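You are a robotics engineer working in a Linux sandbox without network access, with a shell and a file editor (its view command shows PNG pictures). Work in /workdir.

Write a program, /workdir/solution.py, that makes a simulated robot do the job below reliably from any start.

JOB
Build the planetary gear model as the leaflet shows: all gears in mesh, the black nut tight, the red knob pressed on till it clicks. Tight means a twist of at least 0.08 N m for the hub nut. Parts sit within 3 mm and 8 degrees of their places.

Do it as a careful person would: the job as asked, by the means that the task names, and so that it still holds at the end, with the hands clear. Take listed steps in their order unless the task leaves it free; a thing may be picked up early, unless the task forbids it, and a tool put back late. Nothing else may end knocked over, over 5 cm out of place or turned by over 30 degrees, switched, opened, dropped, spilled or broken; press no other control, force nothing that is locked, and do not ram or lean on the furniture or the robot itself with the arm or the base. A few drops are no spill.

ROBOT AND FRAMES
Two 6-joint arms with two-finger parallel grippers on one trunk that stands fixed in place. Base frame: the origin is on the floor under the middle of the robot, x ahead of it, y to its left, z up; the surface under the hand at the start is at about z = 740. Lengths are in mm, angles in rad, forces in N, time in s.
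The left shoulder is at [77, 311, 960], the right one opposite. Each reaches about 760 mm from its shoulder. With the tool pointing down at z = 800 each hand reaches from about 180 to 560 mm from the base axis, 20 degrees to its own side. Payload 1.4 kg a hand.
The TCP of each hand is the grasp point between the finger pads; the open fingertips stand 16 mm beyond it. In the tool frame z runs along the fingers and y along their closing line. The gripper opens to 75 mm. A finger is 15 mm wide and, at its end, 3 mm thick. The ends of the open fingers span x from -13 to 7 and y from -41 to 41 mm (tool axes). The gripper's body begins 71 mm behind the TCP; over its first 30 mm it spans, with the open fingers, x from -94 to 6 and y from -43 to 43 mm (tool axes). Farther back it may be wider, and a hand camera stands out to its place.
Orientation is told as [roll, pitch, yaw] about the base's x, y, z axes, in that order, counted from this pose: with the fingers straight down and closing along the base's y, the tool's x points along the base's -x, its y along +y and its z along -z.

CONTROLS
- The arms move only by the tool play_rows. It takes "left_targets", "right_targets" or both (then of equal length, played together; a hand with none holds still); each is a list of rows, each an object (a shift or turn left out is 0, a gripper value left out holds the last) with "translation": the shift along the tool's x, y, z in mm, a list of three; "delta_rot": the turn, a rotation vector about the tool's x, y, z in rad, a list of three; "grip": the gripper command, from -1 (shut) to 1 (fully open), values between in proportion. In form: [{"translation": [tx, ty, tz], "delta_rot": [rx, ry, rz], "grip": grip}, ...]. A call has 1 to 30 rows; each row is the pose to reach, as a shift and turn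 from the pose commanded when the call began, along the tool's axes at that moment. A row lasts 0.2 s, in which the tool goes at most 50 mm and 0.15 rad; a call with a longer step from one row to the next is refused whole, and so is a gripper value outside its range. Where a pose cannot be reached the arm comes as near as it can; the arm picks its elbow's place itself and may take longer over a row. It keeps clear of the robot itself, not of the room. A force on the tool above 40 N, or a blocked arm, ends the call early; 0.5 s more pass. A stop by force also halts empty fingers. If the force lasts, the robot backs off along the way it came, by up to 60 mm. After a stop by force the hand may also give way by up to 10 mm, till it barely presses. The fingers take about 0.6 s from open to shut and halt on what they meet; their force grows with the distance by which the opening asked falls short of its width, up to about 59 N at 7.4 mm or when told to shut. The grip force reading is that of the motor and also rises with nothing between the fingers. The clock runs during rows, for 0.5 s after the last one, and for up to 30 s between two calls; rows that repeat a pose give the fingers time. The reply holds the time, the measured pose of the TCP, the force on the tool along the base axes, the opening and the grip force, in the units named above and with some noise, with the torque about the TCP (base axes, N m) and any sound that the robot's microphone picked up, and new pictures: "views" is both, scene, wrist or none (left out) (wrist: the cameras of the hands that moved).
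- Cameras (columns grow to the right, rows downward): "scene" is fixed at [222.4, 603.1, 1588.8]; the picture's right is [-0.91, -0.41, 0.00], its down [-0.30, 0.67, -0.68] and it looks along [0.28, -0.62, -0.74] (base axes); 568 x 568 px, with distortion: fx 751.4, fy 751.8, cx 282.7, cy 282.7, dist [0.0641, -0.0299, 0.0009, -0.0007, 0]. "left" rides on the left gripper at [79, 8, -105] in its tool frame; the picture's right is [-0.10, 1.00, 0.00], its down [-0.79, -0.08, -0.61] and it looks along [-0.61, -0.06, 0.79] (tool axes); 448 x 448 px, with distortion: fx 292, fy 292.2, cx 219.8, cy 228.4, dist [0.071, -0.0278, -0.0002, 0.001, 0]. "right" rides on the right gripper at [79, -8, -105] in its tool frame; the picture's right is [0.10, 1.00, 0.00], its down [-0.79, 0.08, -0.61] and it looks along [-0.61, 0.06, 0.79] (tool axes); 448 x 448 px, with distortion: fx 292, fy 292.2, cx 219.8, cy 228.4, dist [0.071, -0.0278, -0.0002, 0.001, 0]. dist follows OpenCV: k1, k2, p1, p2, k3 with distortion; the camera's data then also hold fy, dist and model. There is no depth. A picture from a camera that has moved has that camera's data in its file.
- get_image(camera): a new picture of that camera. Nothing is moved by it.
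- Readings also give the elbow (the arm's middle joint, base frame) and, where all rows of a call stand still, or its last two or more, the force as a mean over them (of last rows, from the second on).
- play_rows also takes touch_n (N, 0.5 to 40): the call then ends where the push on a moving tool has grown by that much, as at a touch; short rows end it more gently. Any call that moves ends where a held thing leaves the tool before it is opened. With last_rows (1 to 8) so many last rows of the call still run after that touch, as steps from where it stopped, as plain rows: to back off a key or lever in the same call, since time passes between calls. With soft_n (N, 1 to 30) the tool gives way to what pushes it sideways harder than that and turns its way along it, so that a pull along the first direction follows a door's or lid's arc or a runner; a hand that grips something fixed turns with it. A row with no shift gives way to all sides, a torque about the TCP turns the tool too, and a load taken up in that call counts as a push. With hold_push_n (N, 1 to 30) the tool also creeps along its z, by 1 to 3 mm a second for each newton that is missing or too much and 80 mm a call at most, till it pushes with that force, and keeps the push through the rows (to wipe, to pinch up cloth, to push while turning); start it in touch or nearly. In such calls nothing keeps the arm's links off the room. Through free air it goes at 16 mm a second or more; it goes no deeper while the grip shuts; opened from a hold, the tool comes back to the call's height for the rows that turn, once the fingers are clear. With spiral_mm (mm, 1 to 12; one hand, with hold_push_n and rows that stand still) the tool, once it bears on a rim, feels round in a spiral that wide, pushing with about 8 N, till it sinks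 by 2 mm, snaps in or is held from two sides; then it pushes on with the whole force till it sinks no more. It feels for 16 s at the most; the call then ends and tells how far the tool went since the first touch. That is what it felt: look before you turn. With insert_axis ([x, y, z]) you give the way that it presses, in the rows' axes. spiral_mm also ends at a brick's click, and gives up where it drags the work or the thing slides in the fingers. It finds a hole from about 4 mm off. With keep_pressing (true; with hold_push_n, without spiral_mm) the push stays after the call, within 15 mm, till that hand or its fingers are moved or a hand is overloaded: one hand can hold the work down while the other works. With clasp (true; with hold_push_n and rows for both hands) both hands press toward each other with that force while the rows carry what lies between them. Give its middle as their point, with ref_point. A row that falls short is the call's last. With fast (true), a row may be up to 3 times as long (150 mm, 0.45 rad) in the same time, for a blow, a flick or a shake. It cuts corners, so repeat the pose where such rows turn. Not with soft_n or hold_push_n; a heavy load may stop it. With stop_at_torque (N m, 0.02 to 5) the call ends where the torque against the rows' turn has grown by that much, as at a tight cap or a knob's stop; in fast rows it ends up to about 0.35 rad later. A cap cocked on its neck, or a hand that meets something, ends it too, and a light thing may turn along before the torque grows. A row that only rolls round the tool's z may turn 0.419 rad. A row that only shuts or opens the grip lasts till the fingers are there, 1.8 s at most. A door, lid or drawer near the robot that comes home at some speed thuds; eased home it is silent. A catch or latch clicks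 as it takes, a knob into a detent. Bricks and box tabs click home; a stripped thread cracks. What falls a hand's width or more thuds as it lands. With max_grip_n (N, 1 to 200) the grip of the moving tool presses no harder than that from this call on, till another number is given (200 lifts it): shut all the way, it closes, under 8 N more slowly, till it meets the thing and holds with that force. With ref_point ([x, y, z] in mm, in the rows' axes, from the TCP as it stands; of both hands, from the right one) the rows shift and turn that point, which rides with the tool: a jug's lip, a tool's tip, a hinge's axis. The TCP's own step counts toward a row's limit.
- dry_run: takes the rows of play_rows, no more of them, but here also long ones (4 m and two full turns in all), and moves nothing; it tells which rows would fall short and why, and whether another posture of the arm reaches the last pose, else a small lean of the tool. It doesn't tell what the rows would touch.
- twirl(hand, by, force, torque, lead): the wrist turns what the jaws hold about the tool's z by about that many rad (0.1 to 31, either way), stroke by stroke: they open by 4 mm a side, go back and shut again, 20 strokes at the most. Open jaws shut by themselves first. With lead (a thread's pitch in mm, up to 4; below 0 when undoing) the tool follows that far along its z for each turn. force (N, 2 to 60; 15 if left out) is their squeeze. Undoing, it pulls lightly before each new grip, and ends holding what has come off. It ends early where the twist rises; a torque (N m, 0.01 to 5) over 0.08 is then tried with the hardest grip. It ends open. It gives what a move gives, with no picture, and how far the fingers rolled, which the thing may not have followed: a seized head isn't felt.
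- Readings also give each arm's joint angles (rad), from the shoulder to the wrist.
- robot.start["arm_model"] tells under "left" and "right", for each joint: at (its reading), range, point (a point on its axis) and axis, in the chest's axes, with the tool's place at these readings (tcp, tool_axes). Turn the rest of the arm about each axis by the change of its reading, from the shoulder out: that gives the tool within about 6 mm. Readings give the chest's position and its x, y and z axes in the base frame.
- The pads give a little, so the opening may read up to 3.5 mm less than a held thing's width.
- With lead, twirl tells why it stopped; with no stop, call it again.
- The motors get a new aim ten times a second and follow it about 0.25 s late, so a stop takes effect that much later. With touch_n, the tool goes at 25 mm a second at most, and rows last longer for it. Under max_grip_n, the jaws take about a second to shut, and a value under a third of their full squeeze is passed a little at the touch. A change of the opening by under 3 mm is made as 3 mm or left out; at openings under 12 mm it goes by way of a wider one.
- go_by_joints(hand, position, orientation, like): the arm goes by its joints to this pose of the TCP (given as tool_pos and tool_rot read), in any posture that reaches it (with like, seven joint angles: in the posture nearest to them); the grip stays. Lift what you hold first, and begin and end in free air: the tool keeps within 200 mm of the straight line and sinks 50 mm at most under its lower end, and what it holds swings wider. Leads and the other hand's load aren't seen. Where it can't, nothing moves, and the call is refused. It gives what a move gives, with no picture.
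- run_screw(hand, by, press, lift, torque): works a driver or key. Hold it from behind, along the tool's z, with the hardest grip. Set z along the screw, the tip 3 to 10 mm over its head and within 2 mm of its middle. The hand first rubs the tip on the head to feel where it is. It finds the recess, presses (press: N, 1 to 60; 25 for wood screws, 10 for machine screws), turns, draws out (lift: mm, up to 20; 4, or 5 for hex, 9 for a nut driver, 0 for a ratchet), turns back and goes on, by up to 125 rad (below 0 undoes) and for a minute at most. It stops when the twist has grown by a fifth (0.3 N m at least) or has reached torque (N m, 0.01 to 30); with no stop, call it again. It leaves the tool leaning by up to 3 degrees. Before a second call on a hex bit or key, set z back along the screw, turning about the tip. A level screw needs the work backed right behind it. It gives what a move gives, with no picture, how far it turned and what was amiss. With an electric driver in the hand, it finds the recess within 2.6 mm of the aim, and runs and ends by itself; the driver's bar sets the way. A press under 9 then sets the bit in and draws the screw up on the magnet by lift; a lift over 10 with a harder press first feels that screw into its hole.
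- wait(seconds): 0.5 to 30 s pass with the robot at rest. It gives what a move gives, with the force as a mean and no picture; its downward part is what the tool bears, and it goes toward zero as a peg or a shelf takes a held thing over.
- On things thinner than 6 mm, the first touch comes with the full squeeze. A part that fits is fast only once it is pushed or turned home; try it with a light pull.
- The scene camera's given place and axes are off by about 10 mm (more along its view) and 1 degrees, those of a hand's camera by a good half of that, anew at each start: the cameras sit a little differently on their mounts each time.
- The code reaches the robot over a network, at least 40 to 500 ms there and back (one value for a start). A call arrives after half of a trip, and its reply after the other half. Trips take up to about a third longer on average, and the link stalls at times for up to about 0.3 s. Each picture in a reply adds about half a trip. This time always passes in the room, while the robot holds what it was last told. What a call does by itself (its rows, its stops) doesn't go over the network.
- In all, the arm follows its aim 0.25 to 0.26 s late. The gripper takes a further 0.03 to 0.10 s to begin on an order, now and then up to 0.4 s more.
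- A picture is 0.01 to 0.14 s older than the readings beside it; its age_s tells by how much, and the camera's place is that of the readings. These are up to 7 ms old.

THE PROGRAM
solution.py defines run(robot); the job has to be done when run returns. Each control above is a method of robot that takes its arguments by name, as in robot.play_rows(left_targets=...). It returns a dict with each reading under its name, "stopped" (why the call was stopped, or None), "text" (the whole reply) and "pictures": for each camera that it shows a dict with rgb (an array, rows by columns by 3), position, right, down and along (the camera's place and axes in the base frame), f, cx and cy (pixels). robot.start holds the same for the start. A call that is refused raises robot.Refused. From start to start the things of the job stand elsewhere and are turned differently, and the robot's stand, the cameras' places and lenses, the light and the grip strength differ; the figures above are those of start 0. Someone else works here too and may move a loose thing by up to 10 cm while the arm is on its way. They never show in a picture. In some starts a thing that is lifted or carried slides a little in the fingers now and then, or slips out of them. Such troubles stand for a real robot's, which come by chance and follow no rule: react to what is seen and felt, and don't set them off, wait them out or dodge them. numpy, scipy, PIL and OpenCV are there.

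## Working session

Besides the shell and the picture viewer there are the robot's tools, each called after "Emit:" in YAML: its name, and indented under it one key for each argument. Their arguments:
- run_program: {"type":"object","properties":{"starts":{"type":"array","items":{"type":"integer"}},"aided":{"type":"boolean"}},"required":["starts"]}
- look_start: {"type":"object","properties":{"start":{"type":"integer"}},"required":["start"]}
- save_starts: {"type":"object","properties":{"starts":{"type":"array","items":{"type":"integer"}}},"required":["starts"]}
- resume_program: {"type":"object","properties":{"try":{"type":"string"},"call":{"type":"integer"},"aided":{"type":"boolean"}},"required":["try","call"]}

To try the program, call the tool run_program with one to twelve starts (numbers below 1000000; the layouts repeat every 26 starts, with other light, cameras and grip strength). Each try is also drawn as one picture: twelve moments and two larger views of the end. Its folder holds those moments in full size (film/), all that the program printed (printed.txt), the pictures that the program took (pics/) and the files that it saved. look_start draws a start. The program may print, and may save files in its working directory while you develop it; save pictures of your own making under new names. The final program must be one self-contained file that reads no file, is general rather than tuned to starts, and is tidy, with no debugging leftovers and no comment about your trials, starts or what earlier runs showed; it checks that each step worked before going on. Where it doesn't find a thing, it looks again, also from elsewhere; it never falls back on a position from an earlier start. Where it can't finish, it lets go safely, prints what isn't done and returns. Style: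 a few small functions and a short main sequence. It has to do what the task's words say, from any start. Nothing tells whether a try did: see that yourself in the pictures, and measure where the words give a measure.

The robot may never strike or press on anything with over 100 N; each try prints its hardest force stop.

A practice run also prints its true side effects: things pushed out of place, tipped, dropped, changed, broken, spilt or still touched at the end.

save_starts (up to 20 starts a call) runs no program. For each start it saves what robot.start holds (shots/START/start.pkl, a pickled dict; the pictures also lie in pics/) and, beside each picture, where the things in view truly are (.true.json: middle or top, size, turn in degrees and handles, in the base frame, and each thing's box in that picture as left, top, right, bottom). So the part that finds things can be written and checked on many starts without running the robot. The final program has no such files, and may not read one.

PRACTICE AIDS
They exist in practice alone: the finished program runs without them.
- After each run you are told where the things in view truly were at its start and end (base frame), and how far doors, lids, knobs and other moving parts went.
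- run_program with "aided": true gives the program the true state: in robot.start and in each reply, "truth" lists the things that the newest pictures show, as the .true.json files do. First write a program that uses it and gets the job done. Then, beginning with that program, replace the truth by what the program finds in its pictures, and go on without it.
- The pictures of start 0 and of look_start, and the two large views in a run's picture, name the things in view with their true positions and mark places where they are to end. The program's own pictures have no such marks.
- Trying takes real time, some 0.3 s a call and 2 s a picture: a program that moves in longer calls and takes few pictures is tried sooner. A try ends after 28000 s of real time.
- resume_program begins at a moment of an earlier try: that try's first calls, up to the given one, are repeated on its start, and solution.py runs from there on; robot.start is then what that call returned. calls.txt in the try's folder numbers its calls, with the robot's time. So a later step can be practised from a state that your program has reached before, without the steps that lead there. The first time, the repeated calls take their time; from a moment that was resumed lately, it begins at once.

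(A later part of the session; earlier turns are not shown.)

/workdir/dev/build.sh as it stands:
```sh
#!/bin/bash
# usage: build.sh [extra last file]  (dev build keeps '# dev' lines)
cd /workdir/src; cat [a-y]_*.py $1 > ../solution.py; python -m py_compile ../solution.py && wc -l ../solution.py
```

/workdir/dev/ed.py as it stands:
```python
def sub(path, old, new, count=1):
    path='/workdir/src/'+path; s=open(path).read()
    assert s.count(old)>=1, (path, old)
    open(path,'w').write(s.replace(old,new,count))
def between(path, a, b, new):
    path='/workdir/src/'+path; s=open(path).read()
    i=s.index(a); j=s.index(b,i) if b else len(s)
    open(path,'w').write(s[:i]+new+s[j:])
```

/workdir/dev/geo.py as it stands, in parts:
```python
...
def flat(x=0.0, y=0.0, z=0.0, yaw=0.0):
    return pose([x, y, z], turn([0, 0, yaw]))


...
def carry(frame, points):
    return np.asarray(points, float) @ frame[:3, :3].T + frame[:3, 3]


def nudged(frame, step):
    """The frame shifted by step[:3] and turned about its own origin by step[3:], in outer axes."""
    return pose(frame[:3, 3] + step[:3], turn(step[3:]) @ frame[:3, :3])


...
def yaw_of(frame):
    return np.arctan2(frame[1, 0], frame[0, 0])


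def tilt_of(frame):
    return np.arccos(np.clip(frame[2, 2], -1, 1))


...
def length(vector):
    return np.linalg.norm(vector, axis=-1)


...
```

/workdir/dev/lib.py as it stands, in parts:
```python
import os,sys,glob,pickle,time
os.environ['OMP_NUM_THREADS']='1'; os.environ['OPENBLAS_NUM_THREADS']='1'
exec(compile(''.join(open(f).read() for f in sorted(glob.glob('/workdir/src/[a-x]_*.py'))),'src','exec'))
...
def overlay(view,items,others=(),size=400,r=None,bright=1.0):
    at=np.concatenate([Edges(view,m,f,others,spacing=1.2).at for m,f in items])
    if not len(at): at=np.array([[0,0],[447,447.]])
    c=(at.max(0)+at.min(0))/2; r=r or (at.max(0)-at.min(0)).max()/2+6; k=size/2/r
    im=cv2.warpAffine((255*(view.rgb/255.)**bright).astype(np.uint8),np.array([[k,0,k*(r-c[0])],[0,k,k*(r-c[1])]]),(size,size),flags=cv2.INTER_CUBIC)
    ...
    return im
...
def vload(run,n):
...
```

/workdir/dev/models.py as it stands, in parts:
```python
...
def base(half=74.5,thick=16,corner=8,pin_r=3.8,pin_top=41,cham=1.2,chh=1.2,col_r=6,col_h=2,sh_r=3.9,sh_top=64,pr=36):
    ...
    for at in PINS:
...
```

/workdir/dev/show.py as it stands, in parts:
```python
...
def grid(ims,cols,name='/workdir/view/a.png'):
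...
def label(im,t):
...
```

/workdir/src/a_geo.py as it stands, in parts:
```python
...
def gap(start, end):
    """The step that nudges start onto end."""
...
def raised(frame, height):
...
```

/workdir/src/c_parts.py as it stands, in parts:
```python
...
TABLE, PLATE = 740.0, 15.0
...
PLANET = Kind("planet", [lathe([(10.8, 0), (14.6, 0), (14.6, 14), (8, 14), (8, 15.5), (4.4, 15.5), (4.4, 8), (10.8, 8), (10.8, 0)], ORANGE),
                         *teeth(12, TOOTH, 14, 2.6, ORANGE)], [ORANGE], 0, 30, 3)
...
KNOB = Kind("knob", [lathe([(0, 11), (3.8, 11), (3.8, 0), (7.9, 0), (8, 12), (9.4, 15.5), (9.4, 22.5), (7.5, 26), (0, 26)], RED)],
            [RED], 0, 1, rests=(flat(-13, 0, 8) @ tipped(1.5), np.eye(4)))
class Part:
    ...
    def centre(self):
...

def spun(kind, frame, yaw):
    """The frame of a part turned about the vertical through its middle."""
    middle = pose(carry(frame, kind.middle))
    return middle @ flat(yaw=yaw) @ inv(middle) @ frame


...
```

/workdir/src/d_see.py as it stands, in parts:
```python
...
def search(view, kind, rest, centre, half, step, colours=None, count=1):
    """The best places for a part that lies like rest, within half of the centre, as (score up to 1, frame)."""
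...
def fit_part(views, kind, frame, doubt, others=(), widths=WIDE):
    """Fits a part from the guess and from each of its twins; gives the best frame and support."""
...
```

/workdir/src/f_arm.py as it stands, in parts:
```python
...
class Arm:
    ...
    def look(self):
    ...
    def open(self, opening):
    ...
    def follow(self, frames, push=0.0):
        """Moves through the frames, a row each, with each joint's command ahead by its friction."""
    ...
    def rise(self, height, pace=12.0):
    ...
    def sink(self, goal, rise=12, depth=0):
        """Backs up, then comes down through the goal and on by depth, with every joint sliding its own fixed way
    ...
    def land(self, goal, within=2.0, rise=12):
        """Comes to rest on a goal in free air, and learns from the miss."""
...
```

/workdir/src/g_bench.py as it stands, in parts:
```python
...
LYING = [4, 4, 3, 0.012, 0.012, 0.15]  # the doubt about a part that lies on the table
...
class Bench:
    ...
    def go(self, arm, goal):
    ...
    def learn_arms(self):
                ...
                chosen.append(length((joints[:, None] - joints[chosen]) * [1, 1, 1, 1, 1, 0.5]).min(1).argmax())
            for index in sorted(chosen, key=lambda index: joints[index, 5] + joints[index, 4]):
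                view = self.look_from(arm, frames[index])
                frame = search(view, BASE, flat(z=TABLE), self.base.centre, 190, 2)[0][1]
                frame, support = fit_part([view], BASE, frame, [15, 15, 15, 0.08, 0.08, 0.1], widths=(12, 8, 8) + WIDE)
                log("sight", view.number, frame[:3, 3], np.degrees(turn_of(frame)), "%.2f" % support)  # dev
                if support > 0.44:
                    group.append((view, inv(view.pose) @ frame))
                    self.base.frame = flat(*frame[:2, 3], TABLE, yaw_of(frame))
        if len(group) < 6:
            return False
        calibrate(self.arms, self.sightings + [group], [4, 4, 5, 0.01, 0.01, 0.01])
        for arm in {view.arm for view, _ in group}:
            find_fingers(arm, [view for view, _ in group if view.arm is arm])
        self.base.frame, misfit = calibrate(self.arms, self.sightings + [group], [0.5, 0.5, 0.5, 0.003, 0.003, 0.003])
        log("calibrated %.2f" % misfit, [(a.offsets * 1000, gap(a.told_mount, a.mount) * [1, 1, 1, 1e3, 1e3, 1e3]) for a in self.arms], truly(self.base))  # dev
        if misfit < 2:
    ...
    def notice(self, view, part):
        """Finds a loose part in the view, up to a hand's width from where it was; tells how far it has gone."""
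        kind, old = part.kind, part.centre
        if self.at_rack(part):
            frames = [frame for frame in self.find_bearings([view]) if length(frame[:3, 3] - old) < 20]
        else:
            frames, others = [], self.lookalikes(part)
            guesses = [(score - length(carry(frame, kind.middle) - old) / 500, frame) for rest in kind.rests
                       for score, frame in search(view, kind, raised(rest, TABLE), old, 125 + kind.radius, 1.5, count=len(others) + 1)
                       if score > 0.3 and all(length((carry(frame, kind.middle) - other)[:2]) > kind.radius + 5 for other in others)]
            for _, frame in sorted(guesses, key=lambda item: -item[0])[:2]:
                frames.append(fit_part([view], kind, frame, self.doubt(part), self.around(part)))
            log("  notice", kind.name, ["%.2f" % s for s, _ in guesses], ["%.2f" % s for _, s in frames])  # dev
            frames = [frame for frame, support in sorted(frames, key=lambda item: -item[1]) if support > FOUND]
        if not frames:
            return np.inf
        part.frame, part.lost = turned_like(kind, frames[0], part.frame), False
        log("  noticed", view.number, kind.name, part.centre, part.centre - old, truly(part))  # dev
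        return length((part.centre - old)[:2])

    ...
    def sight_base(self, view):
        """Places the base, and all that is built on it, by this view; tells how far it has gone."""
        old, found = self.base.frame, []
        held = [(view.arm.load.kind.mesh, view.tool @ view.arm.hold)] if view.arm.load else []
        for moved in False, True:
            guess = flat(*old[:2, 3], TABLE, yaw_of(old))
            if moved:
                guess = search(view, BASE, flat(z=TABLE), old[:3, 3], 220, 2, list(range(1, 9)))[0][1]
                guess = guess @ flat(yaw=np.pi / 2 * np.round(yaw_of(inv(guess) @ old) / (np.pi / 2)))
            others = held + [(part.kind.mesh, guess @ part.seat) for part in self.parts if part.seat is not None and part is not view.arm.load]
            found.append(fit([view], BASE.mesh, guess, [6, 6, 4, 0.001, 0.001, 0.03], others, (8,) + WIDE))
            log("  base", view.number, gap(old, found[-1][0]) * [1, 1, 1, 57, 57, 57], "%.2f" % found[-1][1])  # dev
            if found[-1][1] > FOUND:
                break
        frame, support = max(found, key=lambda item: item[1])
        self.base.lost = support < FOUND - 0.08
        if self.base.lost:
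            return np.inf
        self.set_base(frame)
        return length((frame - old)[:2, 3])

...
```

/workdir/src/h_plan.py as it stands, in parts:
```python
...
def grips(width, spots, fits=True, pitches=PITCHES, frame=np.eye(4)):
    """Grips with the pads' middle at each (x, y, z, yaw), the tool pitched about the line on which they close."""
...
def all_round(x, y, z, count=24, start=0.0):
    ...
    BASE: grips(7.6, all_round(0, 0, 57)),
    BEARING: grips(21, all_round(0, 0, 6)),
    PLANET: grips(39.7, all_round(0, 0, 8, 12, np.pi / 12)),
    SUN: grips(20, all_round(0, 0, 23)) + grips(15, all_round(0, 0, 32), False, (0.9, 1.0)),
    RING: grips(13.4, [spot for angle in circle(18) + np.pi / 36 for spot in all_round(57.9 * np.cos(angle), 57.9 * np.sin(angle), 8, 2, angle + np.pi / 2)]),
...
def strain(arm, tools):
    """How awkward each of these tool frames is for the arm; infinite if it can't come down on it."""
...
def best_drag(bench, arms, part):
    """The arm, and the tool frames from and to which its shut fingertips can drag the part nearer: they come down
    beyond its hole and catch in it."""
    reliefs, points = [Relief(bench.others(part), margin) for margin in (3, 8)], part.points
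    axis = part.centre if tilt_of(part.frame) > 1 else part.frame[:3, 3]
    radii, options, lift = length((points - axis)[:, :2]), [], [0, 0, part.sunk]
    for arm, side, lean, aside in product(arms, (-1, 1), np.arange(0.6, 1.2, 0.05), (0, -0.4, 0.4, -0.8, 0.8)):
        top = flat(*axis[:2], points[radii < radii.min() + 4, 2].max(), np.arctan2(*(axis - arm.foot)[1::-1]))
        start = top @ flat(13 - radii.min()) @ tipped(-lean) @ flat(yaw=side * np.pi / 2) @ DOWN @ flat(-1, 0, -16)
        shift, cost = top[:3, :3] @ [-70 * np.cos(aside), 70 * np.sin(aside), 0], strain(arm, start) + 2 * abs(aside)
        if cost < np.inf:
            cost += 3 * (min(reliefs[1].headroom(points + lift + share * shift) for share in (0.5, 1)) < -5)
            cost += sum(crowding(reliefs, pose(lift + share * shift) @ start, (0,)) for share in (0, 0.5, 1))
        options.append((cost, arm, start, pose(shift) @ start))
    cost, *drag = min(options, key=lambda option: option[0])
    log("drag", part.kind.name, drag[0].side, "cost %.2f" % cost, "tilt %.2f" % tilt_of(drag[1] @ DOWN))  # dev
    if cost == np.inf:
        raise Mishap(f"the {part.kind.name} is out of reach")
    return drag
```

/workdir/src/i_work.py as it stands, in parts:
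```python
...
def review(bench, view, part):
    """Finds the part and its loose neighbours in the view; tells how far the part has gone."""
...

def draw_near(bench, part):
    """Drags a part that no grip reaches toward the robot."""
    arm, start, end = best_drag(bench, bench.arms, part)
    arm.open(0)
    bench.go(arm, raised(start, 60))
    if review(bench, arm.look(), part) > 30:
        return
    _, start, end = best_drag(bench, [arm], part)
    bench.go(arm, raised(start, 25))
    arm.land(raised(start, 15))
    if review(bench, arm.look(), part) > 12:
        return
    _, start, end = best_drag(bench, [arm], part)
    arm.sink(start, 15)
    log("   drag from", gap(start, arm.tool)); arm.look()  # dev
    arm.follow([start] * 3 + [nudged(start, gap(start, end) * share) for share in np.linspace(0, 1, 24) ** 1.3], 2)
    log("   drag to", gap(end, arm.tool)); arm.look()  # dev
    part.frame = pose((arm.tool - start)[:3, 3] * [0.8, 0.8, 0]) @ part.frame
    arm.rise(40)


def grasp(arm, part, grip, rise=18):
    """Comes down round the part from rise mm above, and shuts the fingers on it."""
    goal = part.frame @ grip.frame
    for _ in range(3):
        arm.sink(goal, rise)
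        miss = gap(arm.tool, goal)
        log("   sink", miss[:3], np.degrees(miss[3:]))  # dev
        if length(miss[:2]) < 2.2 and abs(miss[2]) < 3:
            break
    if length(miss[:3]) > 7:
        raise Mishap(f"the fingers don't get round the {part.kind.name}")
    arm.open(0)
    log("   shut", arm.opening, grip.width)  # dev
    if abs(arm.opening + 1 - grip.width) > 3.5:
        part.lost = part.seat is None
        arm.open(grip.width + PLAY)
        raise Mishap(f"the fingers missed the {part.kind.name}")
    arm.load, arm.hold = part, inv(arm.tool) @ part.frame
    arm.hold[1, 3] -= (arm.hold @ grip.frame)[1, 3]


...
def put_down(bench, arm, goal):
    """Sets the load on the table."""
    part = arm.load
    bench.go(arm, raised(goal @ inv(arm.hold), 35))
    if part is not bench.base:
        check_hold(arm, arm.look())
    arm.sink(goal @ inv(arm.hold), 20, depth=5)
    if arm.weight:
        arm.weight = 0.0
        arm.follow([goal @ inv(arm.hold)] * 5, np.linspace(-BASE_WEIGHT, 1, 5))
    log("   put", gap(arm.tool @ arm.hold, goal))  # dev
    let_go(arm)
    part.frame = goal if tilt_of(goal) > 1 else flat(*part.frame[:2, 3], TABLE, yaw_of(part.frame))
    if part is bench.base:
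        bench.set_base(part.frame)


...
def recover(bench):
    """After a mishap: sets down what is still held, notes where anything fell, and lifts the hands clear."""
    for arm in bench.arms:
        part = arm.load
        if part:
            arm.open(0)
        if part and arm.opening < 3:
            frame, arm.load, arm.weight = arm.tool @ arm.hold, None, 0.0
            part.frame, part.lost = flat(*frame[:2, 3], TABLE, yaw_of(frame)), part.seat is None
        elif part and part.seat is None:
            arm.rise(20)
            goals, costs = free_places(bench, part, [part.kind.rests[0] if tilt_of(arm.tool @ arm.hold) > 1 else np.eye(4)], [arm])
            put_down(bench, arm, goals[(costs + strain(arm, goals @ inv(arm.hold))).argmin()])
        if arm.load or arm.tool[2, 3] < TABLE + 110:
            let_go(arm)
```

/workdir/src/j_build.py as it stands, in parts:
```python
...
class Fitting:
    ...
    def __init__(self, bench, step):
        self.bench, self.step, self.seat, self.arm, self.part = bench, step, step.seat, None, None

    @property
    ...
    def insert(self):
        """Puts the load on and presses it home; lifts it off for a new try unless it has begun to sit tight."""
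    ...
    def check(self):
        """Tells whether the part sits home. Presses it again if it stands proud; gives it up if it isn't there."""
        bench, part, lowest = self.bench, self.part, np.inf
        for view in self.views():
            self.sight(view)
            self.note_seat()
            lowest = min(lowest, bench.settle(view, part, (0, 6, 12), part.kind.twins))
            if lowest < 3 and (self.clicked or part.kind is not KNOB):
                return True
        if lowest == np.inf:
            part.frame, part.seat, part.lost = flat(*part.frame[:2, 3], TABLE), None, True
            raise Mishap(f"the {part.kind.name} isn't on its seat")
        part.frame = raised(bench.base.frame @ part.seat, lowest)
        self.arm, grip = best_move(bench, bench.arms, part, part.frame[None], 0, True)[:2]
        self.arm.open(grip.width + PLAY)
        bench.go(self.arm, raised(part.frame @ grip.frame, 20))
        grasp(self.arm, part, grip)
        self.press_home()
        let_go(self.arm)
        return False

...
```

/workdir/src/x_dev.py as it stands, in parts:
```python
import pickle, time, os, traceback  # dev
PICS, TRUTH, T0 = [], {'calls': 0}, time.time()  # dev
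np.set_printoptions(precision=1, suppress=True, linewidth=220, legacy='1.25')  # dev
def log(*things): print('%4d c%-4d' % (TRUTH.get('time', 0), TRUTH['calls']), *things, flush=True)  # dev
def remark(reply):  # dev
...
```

```bash
cd /workdir; python - <<'E'
import sys; sys.path.insert(0,'/workdir/dev')
from ed import *
sub('x_dev.py',"*things, flush=True)","*things, flush=True, file=LOG)")
sub('x_dev.py',"PICS, TRUTH, T0 =","LOG = open('log.txt', 'w') if 'lib' not in __name__ else None  # dev\nPICS, TRUTH, T0 =")
E
cd runs; for s in 8 23 10 15 17 20; do echo == $s; grep "drag \|MISHAP\|calibrated" 024_start$s/printed.txt | cut -c1-110; done; grep -v "notice " 024_start11/printed.txt | sed -n 18,130p | cut -c1-170
```

```text
== 8
 102 c62   calibrated 0.66 [(array([ 38.4,  -6.6,   1.3, -34.9, -20.3,  25.3]), array([  5.4,  -3.8, -10.7,   
 124 c67   drag planet right cost 2.01 tilt 0.85
 135 c71   drag planet right cost 1.93 tilt 0.85
 146 c76   drag planet right cost 1.93 tilt 0.85
 150 c77      drag from [ 0.2  0.   0.6 -0.  -0.   0. ]
 156 c79      drag to [ -9.4  -1.2 -17.2  -0.    0.   -0. ]
 166 c85   drag planet right cost 1.93 tilt 0.85
 174 c89   drag planet right cost 1.93 tilt 0.85
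 179 c92   drag planet right cost 1.93 tilt 0.85
 182 c93      drag from [-0.1 -1.5 -1.  -0.   0.  -0. ]
 189 c95      drag to [ -9.6  -1.1 -17.4  -0.    0.    0. ]
 198 c101  drag planet right cost 1.83 tilt 0.80
 205 c104  drag planet right cost 1.83 tilt 0.80
 216 c108  drag planet right cost 1.83 tilt 0.80
 220 c109     drag from [ 0.6  1.4  2.3  0.  -0.   0. ]
 227 c111     drag to [ -6.9  -8.3 -16.8  -0.    0.   -0. ]
 236 c117  drag planet right cost 1.82 tilt 0.75
 243 c120  drag planet right cost 1.83 tilt 0.80
 248 c123  drag planet right cost 1.83 tilt 0.80
 252 c124     drag from [-0.3  1.   0.  -0.   0.  -0. ]
 259 c126     drag to [ -6.9  -6.9 -16.5  -0.    0.   -0. ]
 269 c132  drag planet right cost 1.77 tilt 0.75
 277 c136  drag planet right cost 1.80 tilt 0.75
 289 c141  drag planet right cost 1.78 tilt 0.75
 293 c142     drag from [ 2.5 -0.1  4.6  0.  -0.  -0. ]
 300 c144     drag to [-1.7  2.6 -2.3  0.   0.   0. ]
== 23
 104 c64   calibrated 0.53 [(array([-19.6,   3.5,  -0.3,  44.3, -13.4, -19.2]), array([  4.5,  -5.9, -11.9,  -
 128 c69   drag planet left cost 3.83 tilt 0.85
 136 c74   drag planet left cost 5.05 tilt 0.85
 141 c77   drag planet left cost 5.04 tilt 0.85
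 145 c78      drag from [-1.4  0.2 -0.2  0.   0.   0. ]
 152 c80      drag to [-1.5 -1.5 -3.1  0.  -0.  -0. ]
 154 c82   drag planet left cost 4.43 tilt 0.60
 164 c86   drag planet left cost 4.99 tilt 0.85
 174 c90   drag planet left cost 4.98 tilt 0.85
 179 c93   drag planet left cost 4.98 tilt 0.85
 183 c94      drag from [-0.8  0.2  0.4  0.  -0.  -0. ]
 189 c96      drag to [-0.6 -1.2 -2.9 -0.  -0.  -0. ]
 191 c98   drag planet left cost 4.43 tilt 0.60
 201 c102  drag planet left cost 4.97 tilt 0.85
 211 c106  drag planet left cost 4.96 tilt 0.85
 217 c109  drag planet left cost 4.96 tilt 0.85
 220 c110     drag from [-0.1  0.3 -0.1  0.   0.   0. ]
 227 c112     drag to [-0.5 -1.4 -2.8  0.  -0.  -0. ]
== 10
 103 c64   calibrated 0.97 [(array([-64.8,  10.7,   6.9,  72.3,  20.8,  30.6]), array([ 0.3,  0.2, -2.7,  2.1,
 128 c69   drag planet left cost 2.23 tilt 1.00
 138 c74   drag planet left cost 2.23 tilt 1.00
 146 c78   drag planet left cost 2.23 tilt 1.00
 150 c79      drag from [ 0.6 -0.7  3.6  0.  -0.  -0. ]
 156 c81      drag to [ 1.4  1.9 -1.6 -0.  -0.   0. ]
== 15
 100 c64   calibrated 0.72 [(array([ 14.1,   2. ,   0.5, -23.1,  -5.8, 101. ]), array([-2.2, -1.7,  3.7, 10. ,
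 125 c69   drag planet left cost 2.13 tilt 0.95
 135 c74   drag planet left cost 2.14 tilt 0.95
 139 c77   drag planet left cost 2.13 tilt 0.95
 143 c78      drag from [-0.7 -0.2  0.4  0.   0.  -0. ]
 149 c80      drag to [ 0.3  2.1 -1.2  0.  -0.   0. ]
== 17
 103 c64   calibrated 0.69 [(array([ 14.9,  -4.9,  -0.2, -34.7, -62.4,  39.4]), array([-2.3, -2.8, -8.7, -4.3,
 129 c71   drag planet left cost 2.36 tilt 1.05
 139 c76   drag planet left cost 2.23 tilt 1.00
 156 c82   drag planet left cost 2.23 tilt 0.95
 160 c83      drag from [-0.   0.1  0.9  0.  -0.   0. ]
 166 c85      drag to [ 1.7  2.   0.3 -0.  -0.   0. ]
== 20
 110 c64   calibrated 0.62 [(array([-65.6,   1.4,   5. ,   3.3,  20.6, -43.5]), array([ 0.4,  1.3,  2.9, -4.5,
 134 c69   drag planet left cost 2.62 tilt 1.05
 142 c72   drag planet left cost 2.33 tilt 1.05
 147 c75   drag planet left cost 2.35 tilt 1.05
 150 c76      drag from [-0.3 -1.4  0.5  0.   0.  -0. ]
 157 c78      drag to [-2.1  2.2 -7.2  0.   0.   0. ]
 106 c64   sight 25 [ 500.4 -102.2  733.1] [  3.5  -0.7 134. ] 0.53
 106 c64   fingers [-0.9  0.6  1.1] 0.5743143729182145
 106 c64   fingers [ 1.7 -1.7  1.7] 0.4246451918633628
 106 c64   calibrated 0.54 [(array([-23.7,  10.4,  -9.6,  30. , -10.8,  20.5]), array([-6.8, -1.7, -2.5,  0.7, -1.7,  9.4])), (array([-29.9,  -1.4,  -0.1, -43.9,  -1.6, -
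 106 c64   spot rack [('0.87', array([467.,  48.])), ('0.87', array([467.,  49.])), ('0.86', array([467.,  50.])), ('0.63', array([466.,  45.])), ('0.62', array([466.,  4
 106 c64   spot planet [('0.87', array([357.,  50.])), ('0.87', array([357.,  52.])), ('0.86', array([353.,  53.])), ('0.84', array([357.,  53.])), ('0.81', array([531., 
 106 c64   spot sun [('0.80', array([729., 102.])), ('0.71', array([733., 103.])), ('0.52', array([744., 104.])), ('0.39', array([722., 105.]))]
 106 c64   spot ring [('0.76', array([ 576., -389.])), ('0.42', array([ 571., -390.]))]
 106 c64   spot keeper [('0.69', array([616.,  67.])), ('0.67', array([625.,  72.])), ('0.66', array([618.,  65.])), ('0.62', array([630.,  69.])), ('0.52', array([623., 
 106 c64   spot crank [('0.82', array([ 367., -403.])), ('0.80', array([ 364., -401.])), ('0.80', array([ 367., -404.])), ('0.80', array([ 364., -401.])), ('0.80', array(
 106 c64   spot nut [('0.85', array([ 375., -162.])), ('0.83', array([ 377., -162.])), ('0.82', array([ 377., -165.])), ('0.76', array([ 373., -166.])), ('0.63', array([5
 106 c64   spot knob [('0.85', array([ 431., -374.])), ('0.85', array([ 429., -373.])), ('0.83', array([ 428., -371.])), ('0.82', array([ 431., -372.])), ('0.62', array([
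 129 c69   rack [462.7  47.8 738.8] [ 1.   0.7 87.8] 0.49
 129 c69     bearing [461.7  47.9 752.5] 2.0 0.57 TRUE-me [-1.8 12.1 -1. ] foot [752.0, 759.0] tilt 0 yaw -90.0
 129 c69     bearing [461.5  -4.1 750.3] 1.0 0.57 TRUE-me [-1.6 12.1  1.2] foot [752.0, 759.0] tilt 0 yaw -90.0
 129 c69     bearing [464.2  99.1 750.7] 2.0 0.53 TRUE-me [-4.3 12.9  0.8] foot [752.0, 759.0] tilt 0 yaw -90.0
 129 c69   checkpoint sun
 129 c69   plan sun left [ 410. -280.  740.] cost 4.64 tilt 1.00 rolls [0.0, 0.2]
 134 c72     noticed 28 sun [734.3 100.9 755.4] [ 5.5 -0.6 -3.1] TRUE-me [-4.3 20.1  2.6] foot [740.0, 777.0] tilt 0 yaw 72.0
 134 c72   plan sun left [ 410. -280.  740.] cost 4.79 tilt 0.99 rolls [-0.1, -0.0]
 138 c75     noticed 29 sun [733.8 103.7 756. ] [-0.5  2.8  0.6] TRUE-me [-3.8 17.3  2. ] foot [740.0, 777.0] tilt 0 yaw 72.0
 142 c76      land [3.2 1.4 3.7] [-0.2 -0.6  0.2] [-3.3 -2.2 11.8  1.4  0.7 -0.5] [ 1.3  0.9 -4.7 -0.6 -0.3  0.2]
 145 c77      land [-0.   0.5 -2.1] [-0.2  0.1 -0. ] [-2.  -4.1  0.5  2.6  4.7 -2.1] [ 2.1  2.5 -4.9 -1.6 -2.2  1. ]
 148 c78      sink [-1.8  1.7 -6.4] [0.  0.4 0.1]
 152 c79      sink [-0.9  2.  -4.8] [0.1 0.3 0.2]
 155 c80      sink [ 1.1  0.9 -1.8] [ 0.  -0.4  0. ]
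 156 c81      shut 17.9 15
 157 c82   MISHAP Mishap('the fingers missed the sun') 
 161 c85   checkpoint sun
 165 c88     noticed 30 sun [735.8  99.7 754.6] [ 2.  -4.1 -1.4] TRUE-me [-3.8 18.3  3.4] foot [740.0, 777.0] tilt 0 yaw 71.0
 165 c88   plan sun left [ 410. -280.  740.] cost 4.83 tilt 0.99 rolls [-0.1, -0.0]
 169 c91     noticed 31 sun [736.1 101.9 757. ] [0.3 2.2 2.4] TRUE-me [-4.1 16.1  1. ] foot [740.0, 777.0] tilt 0 yaw 71.0
 169 c91   plan sun left [ 410. -280.  740.] cost 4.81 tilt 0.99 rolls [-0.0, -0.0]
 173 c94     noticed 32 sun [736.  101.  756.4] [-0.1 -0.9 -0.6] TRUE-me [-4.  17.   1.6] foot [740.0, 777.0] tilt 0 yaw 71.0
 177 c95      land [ 1.8 -1.   4. ] [-0.  -0.3 -0.1] [ 0.9 -2.  16.4 -9.  -0.3  0.8] [  1.8   3.3 -11.5   2.   -2.    0.7]
 180 c96      sink [ 0.9  0.9 -1.9] [-0.1 -0.2  0.2]
 181 c97      shut 17.9 15
 182 c98   MISHAP Mishap('the fingers missed the sun') 
 187 c101  checkpoint sun
 190 c104    noticed 33 sun [736.8  98.  755.2] [ 0.8 -3.  -1.2] TRUE-me [-3.8 17.   2.8] foot [740.0, 777.0] tilt 0 yaw 71.0
 190 c104  plan sun left [ 410. -280.  740.] cost 4.88 tilt 0.99 rolls [-0.0, -0.0]
 194 c107    noticed 34 sun [737.   99.9 757.6] [0.2 1.9 2.4] TRUE-me [-4.  15.1  0.4] foot [740.0, 777.0] tilt 0 yaw 71.0
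 194 c107  plan sun left [ 410. -280.  740.] cost 4.82 tilt 1.00 rolls [-0.0, -0.0]
 198 c110    noticed 35 sun [736.4  96.7 755.6] [-0.5 -3.1 -2. ] TRUE-me [-3.4 18.3  2.4] foot [740.0, 777.0] tilt 0 yaw 71.0
 202 c111     land [ 0.4  2.3 -1.9] [0.2 0.1 0.3] [-2.  -3.2  0.1  1.2 -5.3  0.6] [  2.6   4.6 -11.5   1.5   0.1   0.5]
 206 c112     sink [ 0.7  0.  -0.1] [-0.1 -0.2  0.1]
 207 c113     shut 17.9 15
 208 c114  MISHAP Mishap('the fingers missed the sun') 
 213 c117  checkpoint sun
 214 c118     robot: ['left hand out of reach, approached as far as the arm can: row 1 (row 1: the arm is stretched; short by 0.0 mm and 0.052 rad)']
 215 c121     resync left False [-0.1 -0.1 -0.3  0.   0.   0. ]
 219 c123    noticed 36 sun [738.8  95.7 755.9] [ 2.4 -1.1  0.3] TRUE-me [-2.8 15.3  2.1] foot [740.0, 777.0] tilt 0 yaw 71.0
 219 c123  plan sun left [ 410. -280.  740.] cost 4.95 tilt 0.99 rolls [-0.0, -0.0]
 223 c126    noticed 37 sun [739.7  98.  758.8] [0.9 2.3 2.9] TRUE-me [-3.7 13.  -0.8] foot [740.0, 777.0] tilt 0 yaw 71.0
 223 c126  plan sun left [ 410. -280.  740.] cost 4.94 tilt 0.99 rolls [-0.0, -0.0]
 227 c129    noticed 38 sun [739.7  96.2 757.8] [-0.1 -1.7 -1. ] TRUE-me [-3.7 14.8  0.2] foot [740.0, 777.0] tilt 0 yaw 71.0
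 231 c130     land [ 0.1 -0.3 -2.2] [ 0.   0.3 -0.2] [ -0.7 -12.4  20.4 -13.5   5.    1.5] [  2.8   9.5 -19.7   6.9  -1.9  -0.1]
 234 c131     sink [-2.6  2.2 -5.3] [0.  0.7 0.2]
 237 c132     sink [ 0.5  1.6 -1.5] [-0.1 -0.3  0.2]
 238 c133     shut 17.9 15
 240 c134  MISHAP Mishap('the fingers missed the sun') 
 244 c137  checkpoint sun
 248 c140    noticed 39 sun [739.9  93.9 757.5] [ 0.2 -2.4 -0.3] TRUE-me [-2.9 13.1  0.5] foot [740.0, 777.0] tilt 0 yaw 71.0
 248 c140  plan sun left [ 410. -280.  740.] cost 5.01 tilt 0.99 rolls [-0.0, -0.0]
 252 c143    noticed 40 sun [741.   95.4 759.5] [1.1 1.5 2. ] TRUE-me [-4.  11.6 -1.5] foot [740.0, 777.0] tilt 0 yaw 71.0
 252 c143  plan sun left [ 410. -280.  740.] cost 5.00 tilt 1.00 rolls [-0.0, -0.0]
 255 c146    noticed 41 sun [740.2  92.6 758. ] [-0.9 -2.8 -1.5] TRUE-me [-3.2 14.4  0. ] foot [740.0, 777.0] tilt 0 yaw 71.0
 260 c147     land [0.7 0.8 0.9] [-0.2 -0.1  0. ] [-2.   1.6 -1.8  3.2  2.1 -1.1] [  3.6   8.9 -19.    5.7  -2.7   0.3]
 263 c148     sink [ 1.3  0.4 -1.1] [-0.2 -0.4  0.1]
 264 c149     shut 17.9 15
 265 c150  MISHAP Mishap('the fingers missed the sun') 
 270 c153  checkpoint knob
 270 c153  plan knob right [ 396.5 -271.3  748. ] cost 6.31 tilt 0.00 rolls [-1.1, 0.4]
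 282 c158    noticed 42 crank [ 364.7 -401.3  751.9] [-2.2  1.6  1.9] TRUE-me [ 9.3  9.3 -1.9] foot [740.0, 760.0] tilt 0 yaw 118.0
 282 c158    noticed 42 knob [ 428.1 -371.2  749.8] [-2.6  2.4  0.9] TRUE-me [ 7.9 11.2 -0.8] foot [740.0, 758.0] tilt 90 yaw -171.0
 282 c158  plan knob right [ 396.5 -271.3  748. ] cost 6.32 tilt 0.04 rolls [-1.1, 0.4]
 287 c162    noticed 43 crank [ 363.9 -401.4  751.1] [-0.8 -0.1 -0.9] TRUE-me [10.1  9.4 -1.1] foot [740.0, 760.0] tilt 0 yaw 118.0
 287 c162    noticed 43 knob [ 427.3 -370.7  749.9] [-0.9  0.5  0.1] TRUE-me [ 8.7 10.7 -0.9] foot [740.0, 758.0] tilt 90 yaw -171.0
 291 c163     land [1.2 0.6 1. ] [-0.1 -0.1  0.4] [-3.1  0.1  5.1 -2.8  1.  -4. ] [ 1.3 -0.  -2.   1.1 -0.4  1.6]
 294 c164     sink [1.6 0.1 0.1] [0.2 0.  0. ]
 295 c165     shut 25.5 26
 305 c170    hold 44 [-0.1  0.3  0.1  0.  -0.  -0.6] 0.64
 309 c171     put [ 2.3  0.9 -0.6  0.  -0.   0. ]
 313 c175    base 45 [-0.6  2.2  0.   0.  -0.  -0.1] 0.19
 313 c175    base 45 [-43.5 -69.6   1.1   0.    0.  -42.2] 0.07
 313 c175    noticed 45 knob [ 386.8 -259.5  751.7] [-3.3  0.5  2.8] TRUE-me [ 7.2  8.5 -2.7] foot [740.0, 758.0] tilt 90 yaw -60.0
 313 c175  checkpoint knob
 313 c175  plan knob right [410. 280. 740.] cost 4.04 tilt 0.62 rolls [1.5, 0.0]
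 320 c178    noticed 46 knob [ 388.2 -258.6  750.8] [ 1.5  1.  -1. ] TRUE-me [ 5.8  7.6 -1.8] foot [740.0, 758.0] tilt 90 yaw -60.0
 320 c178  plan knob right [410. 280. 740.] cost 3.84 tilt 0.62 rolls [1.5, 0.0]
 324 c181    noticed 47 knob [ 387.6 -259.5  751.4] [-0.7 -0.9  0.6] TRUE-me [ 6.4  8.5 -2.4] foot [740.0, 758.0] tilt 90 yaw -60.0
 327 c182     land [2.  0.9 2.1] [-0.4 -0.3  0.1] [-1.9 -0.9  9.2 -8.3  8.   0.6] [ 2.   0.3 -5.7  4.4 -3.6  1.4]
 330 c183     sink [-2.5 -1.   0.5] [-0.6 -0.1  0.3]
 333 c184     sink [-2.1 -1.2  1. ] [-0.6  0.2  0.2]
 337 c185     sink [-1.1 -0.8  1. ] [-0.4 -0.2  0.2]
 338 c186     shut 17.6 18.8
 348 c191    hold 48 [-1.5  0.2  0.2 -0.   1.4  0.5] 0.65
 352 c192     put [-2.6 -1.2 -1.9 -0.   0.   0. ]
 357 c196  MISHAP Mishap("the knob isn't where it was") 
 362 c199  checkpoint knob
 374 c205    noticed 50 knob [414.1 282.8 753.4] [1.5 1.5 0.4] TRUE-me [-7.1  9.2 -0.4] foot [740.0, 766.0] tilt 0 yaw -115.0
 374 c205  plan knob left [410. 340. 740.] cost 0.22 tilt 0.01 rolls [0.0, -0.1]
 378 c208    noticed 51 knob [412.2 282.1 752.6] [-2.  -0.7 -0.8] TRUE-me [-5.2  9.9  0.4] foot [740.0, 766.0] tilt 0 yaw -115.0
 378 c208  plan knob left [410. 340. 740.] cost 0.23 tilt 0.01 rolls [0.0, -0.1]
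 382 c211    noticed 52 knob [414.7 280.3 752.4] [ 2.5 -1.8 -0.2] TRUE-me [-7.7 11.7  0.6] foot [740.0, 766.0] tilt 0 yaw -115.0
 385 c212     land [-2.1 -0.6  0.8] [ 0.1 -0.  -0.1] [  2.5   8.7 -11.9   3.6  -1.2   0.1] [  2.6   5.4 -14.2   4.2  -2.2   0.3]
 389 c213     sink [-1.1  0.4  0.6] [ 0.1 -0.3 -0.1]
 390 c214     shut 17.1 18.8
 393 c217    hold 53 [ 0.6 -0.   0.1  0.1  0.1  0. ] 0.57
 397 c218     put [-0.7  0.3  0.9 -0.  -0.  -0. ]
 401 c222    noticed 54 knob [409.3 340.5 752.1] [-1.5  0.9 -0.9] TRUE-me [-7.3  9.5  0.9] foot [740.0, 766.0] tilt 0 yaw -115.0
```

```bash
cd /workdir; sed -i "s/LOG = open('log.txt', 'w') if 'lib' not in __name__ else None/LOG = None if os.environ.get('DEVLIB') else open('log.txt', 'w')/" src/x_dev.py; sed -i "s/^os.environ\['OMP_NUM_THREADS'\]='1';/os.environ['DEVLIB']='1'; os.environ['OMP_NUM_THREADS']='1';/" dev/lib.py; grep -B3 "drag from" runs/024_start{8,23,15}/printed.txt | grep "noticed" | cut -c1-170; cat > /tmp/v.py <<'E'
import sys; sys.path.insert(0,'dev')
from lib import *
ims=[]
for run in '024_start8','024_start23','024_start15':
    L=open(f'runs/{run}/printed.txt').read().split('\n')
    ns=[int(L[i-2].split()[3]) for i,l in enumerate(L) if 'drag from' in l][:2 if '8' in run[4:] else 1]
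    for n in ns:
        for k in 0,1,2:
            v=vload(run,n+k); p=max([p for p in vload(run,n+1).parts if p.kind is PLANET],key=lambda p:p.centre[0])
            ims.append(label(overlay(v,[p.placed],r=70,size=330) if k<2 else cv2.resize(v.rgb,(330,330)),f'{run} {n+k}'))
grid(ims,3)
E
python /tmp/v.py
```

```text
runs/024_start8/printed.txt- 146 c76     noticed 28 planet [682.6  -3.  749.4] [-1.   1.8 -1.1] TRUE-me [  2.4 -20.   -1.4] foot [740.0, 755.0] tilt 0 yaw 74.0
runs/024_start8/printed.txt- 179 c92     noticed 33 planet [683.2  -2.7 749.7] [ 0.6 -0.  -0. ] TRUE-me [  2.8 -20.3  -1.7] foot [740.0, 755.0] tilt 0 yaw 74.0
runs/024_start8/printed.txt- 216 c108    noticed 38 planet [671.4  -2.5 749.7] [-0.8  0.8 -0.2] TRUE-me [  3.6 -19.5  -1.7] foot [740.0, 755.0] tilt 0 yaw 79.0
runs/024_start8/printed.txt- 248 c123    noticed 43 planet [670.3  -3.3 749.4] [-0.7 -0.4 -1.3] TRUE-me [  3.7 -19.7  -1.4] foot [740.0, 755.0] tilt 0 yaw 79.0
runs/024_start8/printed.txt- 289 c141    noticed 48 planet [668.4  -4.7 749.4] [-0.9 -0.2 -0.8] TRUE-me [  2.6 -19.3  -1.4] foot [740.0, 755.0] tilt 0 yaw 79.0
runs/024_start23/printed.txt- 141 c77     noticed 29 planet [680.8 -13.3 748.3] [-0.5  0.2 -0.3] TRUE-me [ 7.2 13.3 -0.3] foot [740.0, 755.0] tilt 0 yaw -124.0
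runs/024_start23/printed.txt- 179 c93     noticed 34 planet [678.9 -12.3 748. ] [-0.3 -0.1 -0.6] TRUE-me [ 7.1 13.3  0. ] foot [740.0, 755.0] tilt 0 yaw -124.0
runs/024_start23/printed.txt- 217 c109    noticed 39 planet [678.2 -12.  748. ] [ 0.1 -0.1 -0.6] TRUE-me [ 6.8 13.   0. ] foot [740.0, 755.0] tilt 0 yaw -124.0
runs/024_start15/printed.txt- 139 c77     noticed 29 planet [763.  348.8 744.1] [-0.6 -0.2 -0.6] TRUE-me [5.  0.2 3.9] foot [740.0, 755.0] tilt 0 yaw 148.0
```

View /workdir/view/a.png

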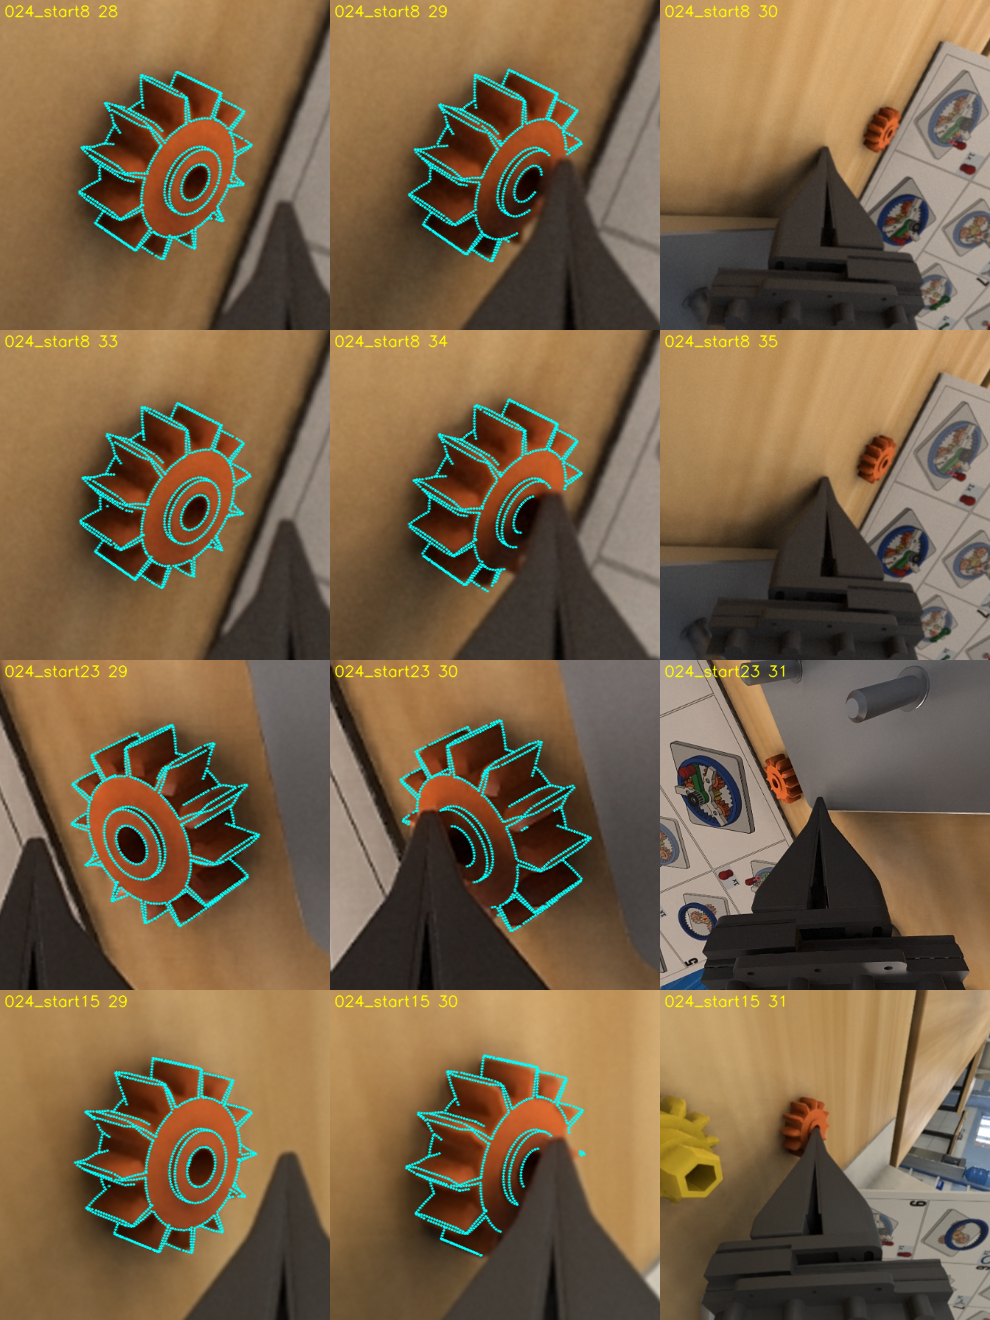

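```bash
cd /workdir; cat > /tmp/e1.py <<'E'
import sys; sys.path.insert(0,'/workdir/dev')
from ed import *
between('i_work.py','def draw_near(','def grasp','''def draw_near(bench, part):
    """Drags a part that no grip reaches toward the robot; if it stays behind, tries a little to either side."""
    arm, start, _ = best_drag(bench, bench.arms, part)
    arm.open(0)
    bench.go(arm, raised(start, 60))
    for aside in 0, -3.5, 3.5:
        if review(bench, arm.look(), part) > 30:
            return
        start = best_drag(bench, [arm], part)[1]
        bench.go(arm, raised(start, 25))
        arm.land(raised(start, 15), within=4)
        if review(bench, arm.look(), part) > 12:
            return
        start, end = np.array(best_drag(bench, [arm], part)[1:]) @ flat(aside)
        arm.sink(start, 15)
        log("   drag from", aside, gap(start, arm.tool)); arm.look()  # dev
        arm.follow([start] * 3 + [nudged(start, gap(start, end) * share) for share in np.linspace(0, 1, 24) ** 1.3], 2)
        log("   drag to", gap(end, arm.tool))  # dev
        arm.rise(50)
    review(bench, arm.look(), part)


''')
sub('h_plan.py','flat(13 - radii.min())','flat(17 - radii.min())')
sub('h_plan.py','strain(arm, start) + 2 * abs(aside)\n        if cost < np.inf:\n','strain(arm, start)\n        if cost < np.inf:\n            cost += 2 * abs(aside) + 0.1 * length(gap(arm.tool, start)[3:])\n')
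sub('h_plan.py','beyond its hole and catch in it.','beyond its hub and catch on that, or in its hole.')
sub('h_plan.py','grips(15, all_round(0, 0, 32), False, (0.9, 1.0))','grips(18, all_round(0, 0, 31), False, (0.9, 1.0))')
E
python /tmp/e1.py; cat > /tmp/v.py <<'E'
import sys; sys.path.insert(0,'dev')
from lib import *
ims=[]
for run,n in ('024_start11',49),('024_start20',39),('024_start10',40),('024_start8',58):
    v=vload(run,n); p=[p for p in v.parts if p.kind is KNOB][0]
    ims.append(label(cv2.resize(v.rgb,(300,300)),f'{run} {n}'))
    for rest in KNOB.rests:
        s,f=search(v,KNOB,raised(rest,TABLE),p.centre,135,1.5)[0]
        f,sup=fit_part([v],KNOB,f,np.add(LYING,[0,0,0,.05,.05,0]))
        ims.append(label(overlay(v,[(KNOB.mesh,f)],r=50,size=300),'%.2f %.2f'%(s,sup)))
    f,sup=fit_part([v],KNOB,p.frame,np.add(LYING,[0,0,0,.05,.05,0])); ims.append(label(overlay(v,[(KNOB.mesh,f)],r=50,size=300),'old %.2f'%(sup)))
grid(ims,4)
E
python /tmp/v.py
```

```text
(no output)
```

View /workdir/view/a.png

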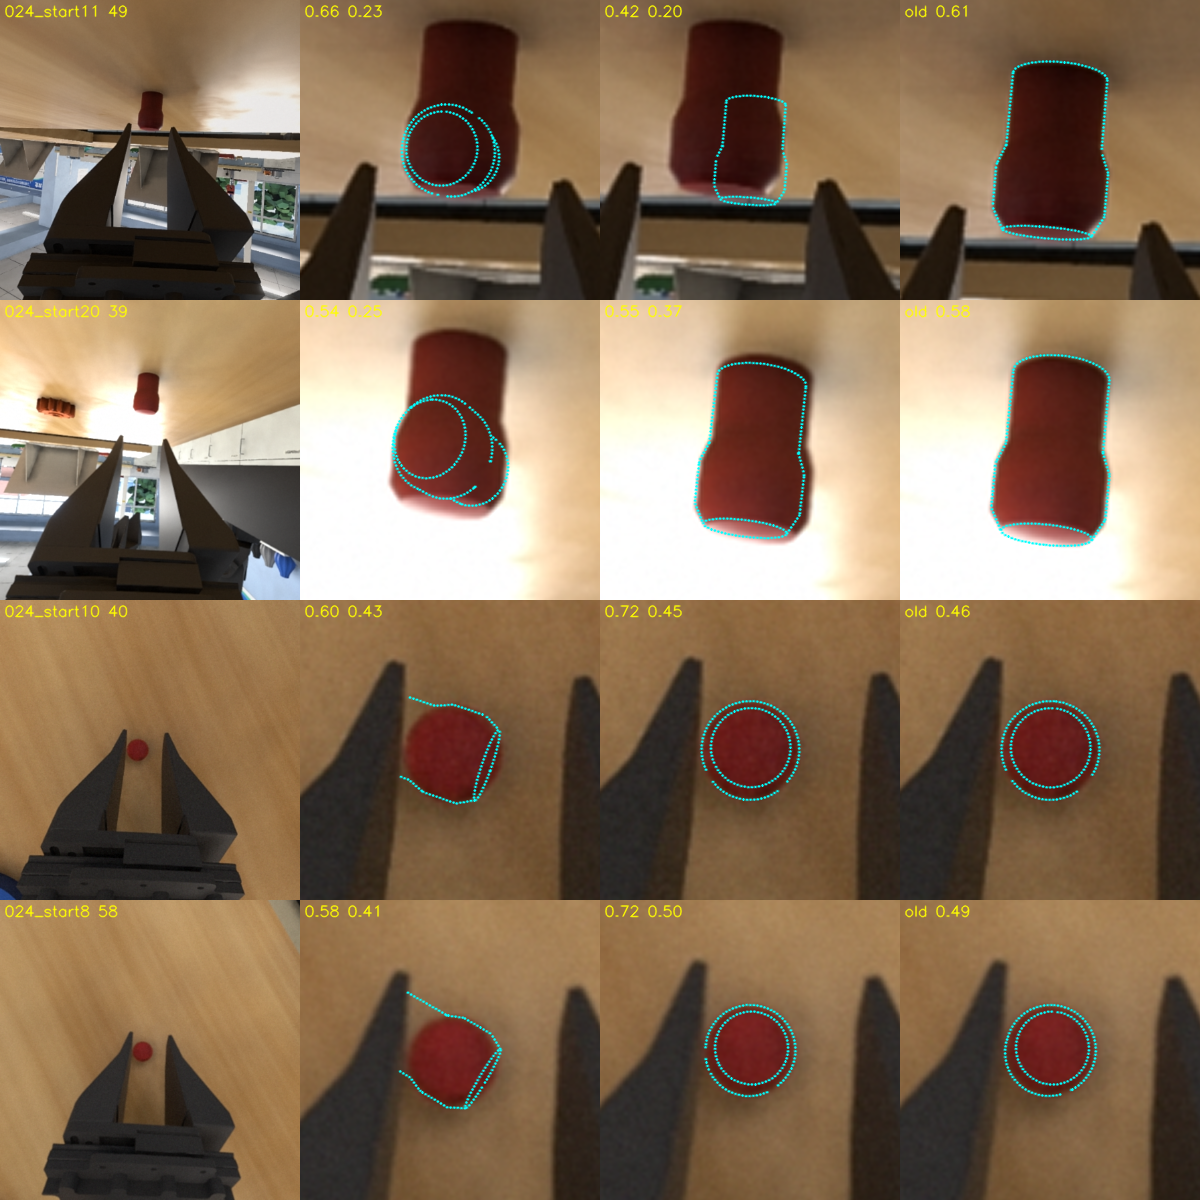

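```bash
cd /workdir; cat > /tmp/e1.py <<'E'
import sys; sys.path.insert(0,'/workdir/dev')
from ed import *
sub('g_bench.py','''            for _, frame in sorted(guesses, key=lambda item: -item[0])[:2]:
                frames.append''','''            guesses = [frame for _, frame in sorted(guesses, key=lambda item: -item[0])[:2]]
            for frame in guesses + [on_table(part.frame)] * (not part.lost):
                frames.append''')
sub('g_bench.py','''["%.2f" % s for s, _ in guesses], ''','')
sub('c_parts.py','''def spun(''','''def on_table(frame):
    """The frame of a part set level on the table; only the knob may lie on its side."""
    if tilt_of(frame) < 1:
        return flat(*frame[:2, 3], TABLE, yaw_of(frame))
    return flat(*carry(frame, KNOB.middle)[:2], TABLE, np.arctan2(*frame[1::-1, 2])) @ KNOB.rests[0]


def spun(''')
sub('g_bench.py','self.base.frame = flat(*frame[:2, 3], TABLE, yaw_of(frame))','self.base.frame = on_table(frame)')
sub('g_bench.py','guess = flat(*old[:2, 3], TABLE, yaw_of(old))','guess = on_table(old)')
sub('i_work.py','goal if tilt_of(goal) > 1 else flat(*part.frame[:2, 3], TABLE, yaw_of(part.frame))','on_table(part.frame)')
sub('i_work.py','flat(*frame[:2, 3], TABLE, yaw_of(frame)), part.seat','on_table(frame), part.seat')
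sub('j_build.py','self.part = bench, step, step.seat, None, None','self.part = bench, step, step.seat, None, None\n        self.leeway = 1.5  # mm that the part may stand proud; more once pressing again hasn\'t helped')
sub('j_build.py','if lowest < 3 and (self.clicked','if lowest < self.leeway and (self.clicked')
sub('j_build.py','part.frame = raised(bench.base.frame @ part.seat, lowest)','part.frame, self.leeway = raised(bench.base.frame @ part.seat, lowest + 1), min(self.leeway + 0.8, 3)')
sub('j_build.py','= flat(*part.frame[:2, 3], TABLE), None, True','= on_table(part.frame), None, True')
sub('h_plan.py','grips(21, all_round(0, 0, 6))','grips(21, all_round(0, 0, 6.5))')
E
python /tmp/e1.py; dev/build.sh
```

```text
1622 ../solution.py
```

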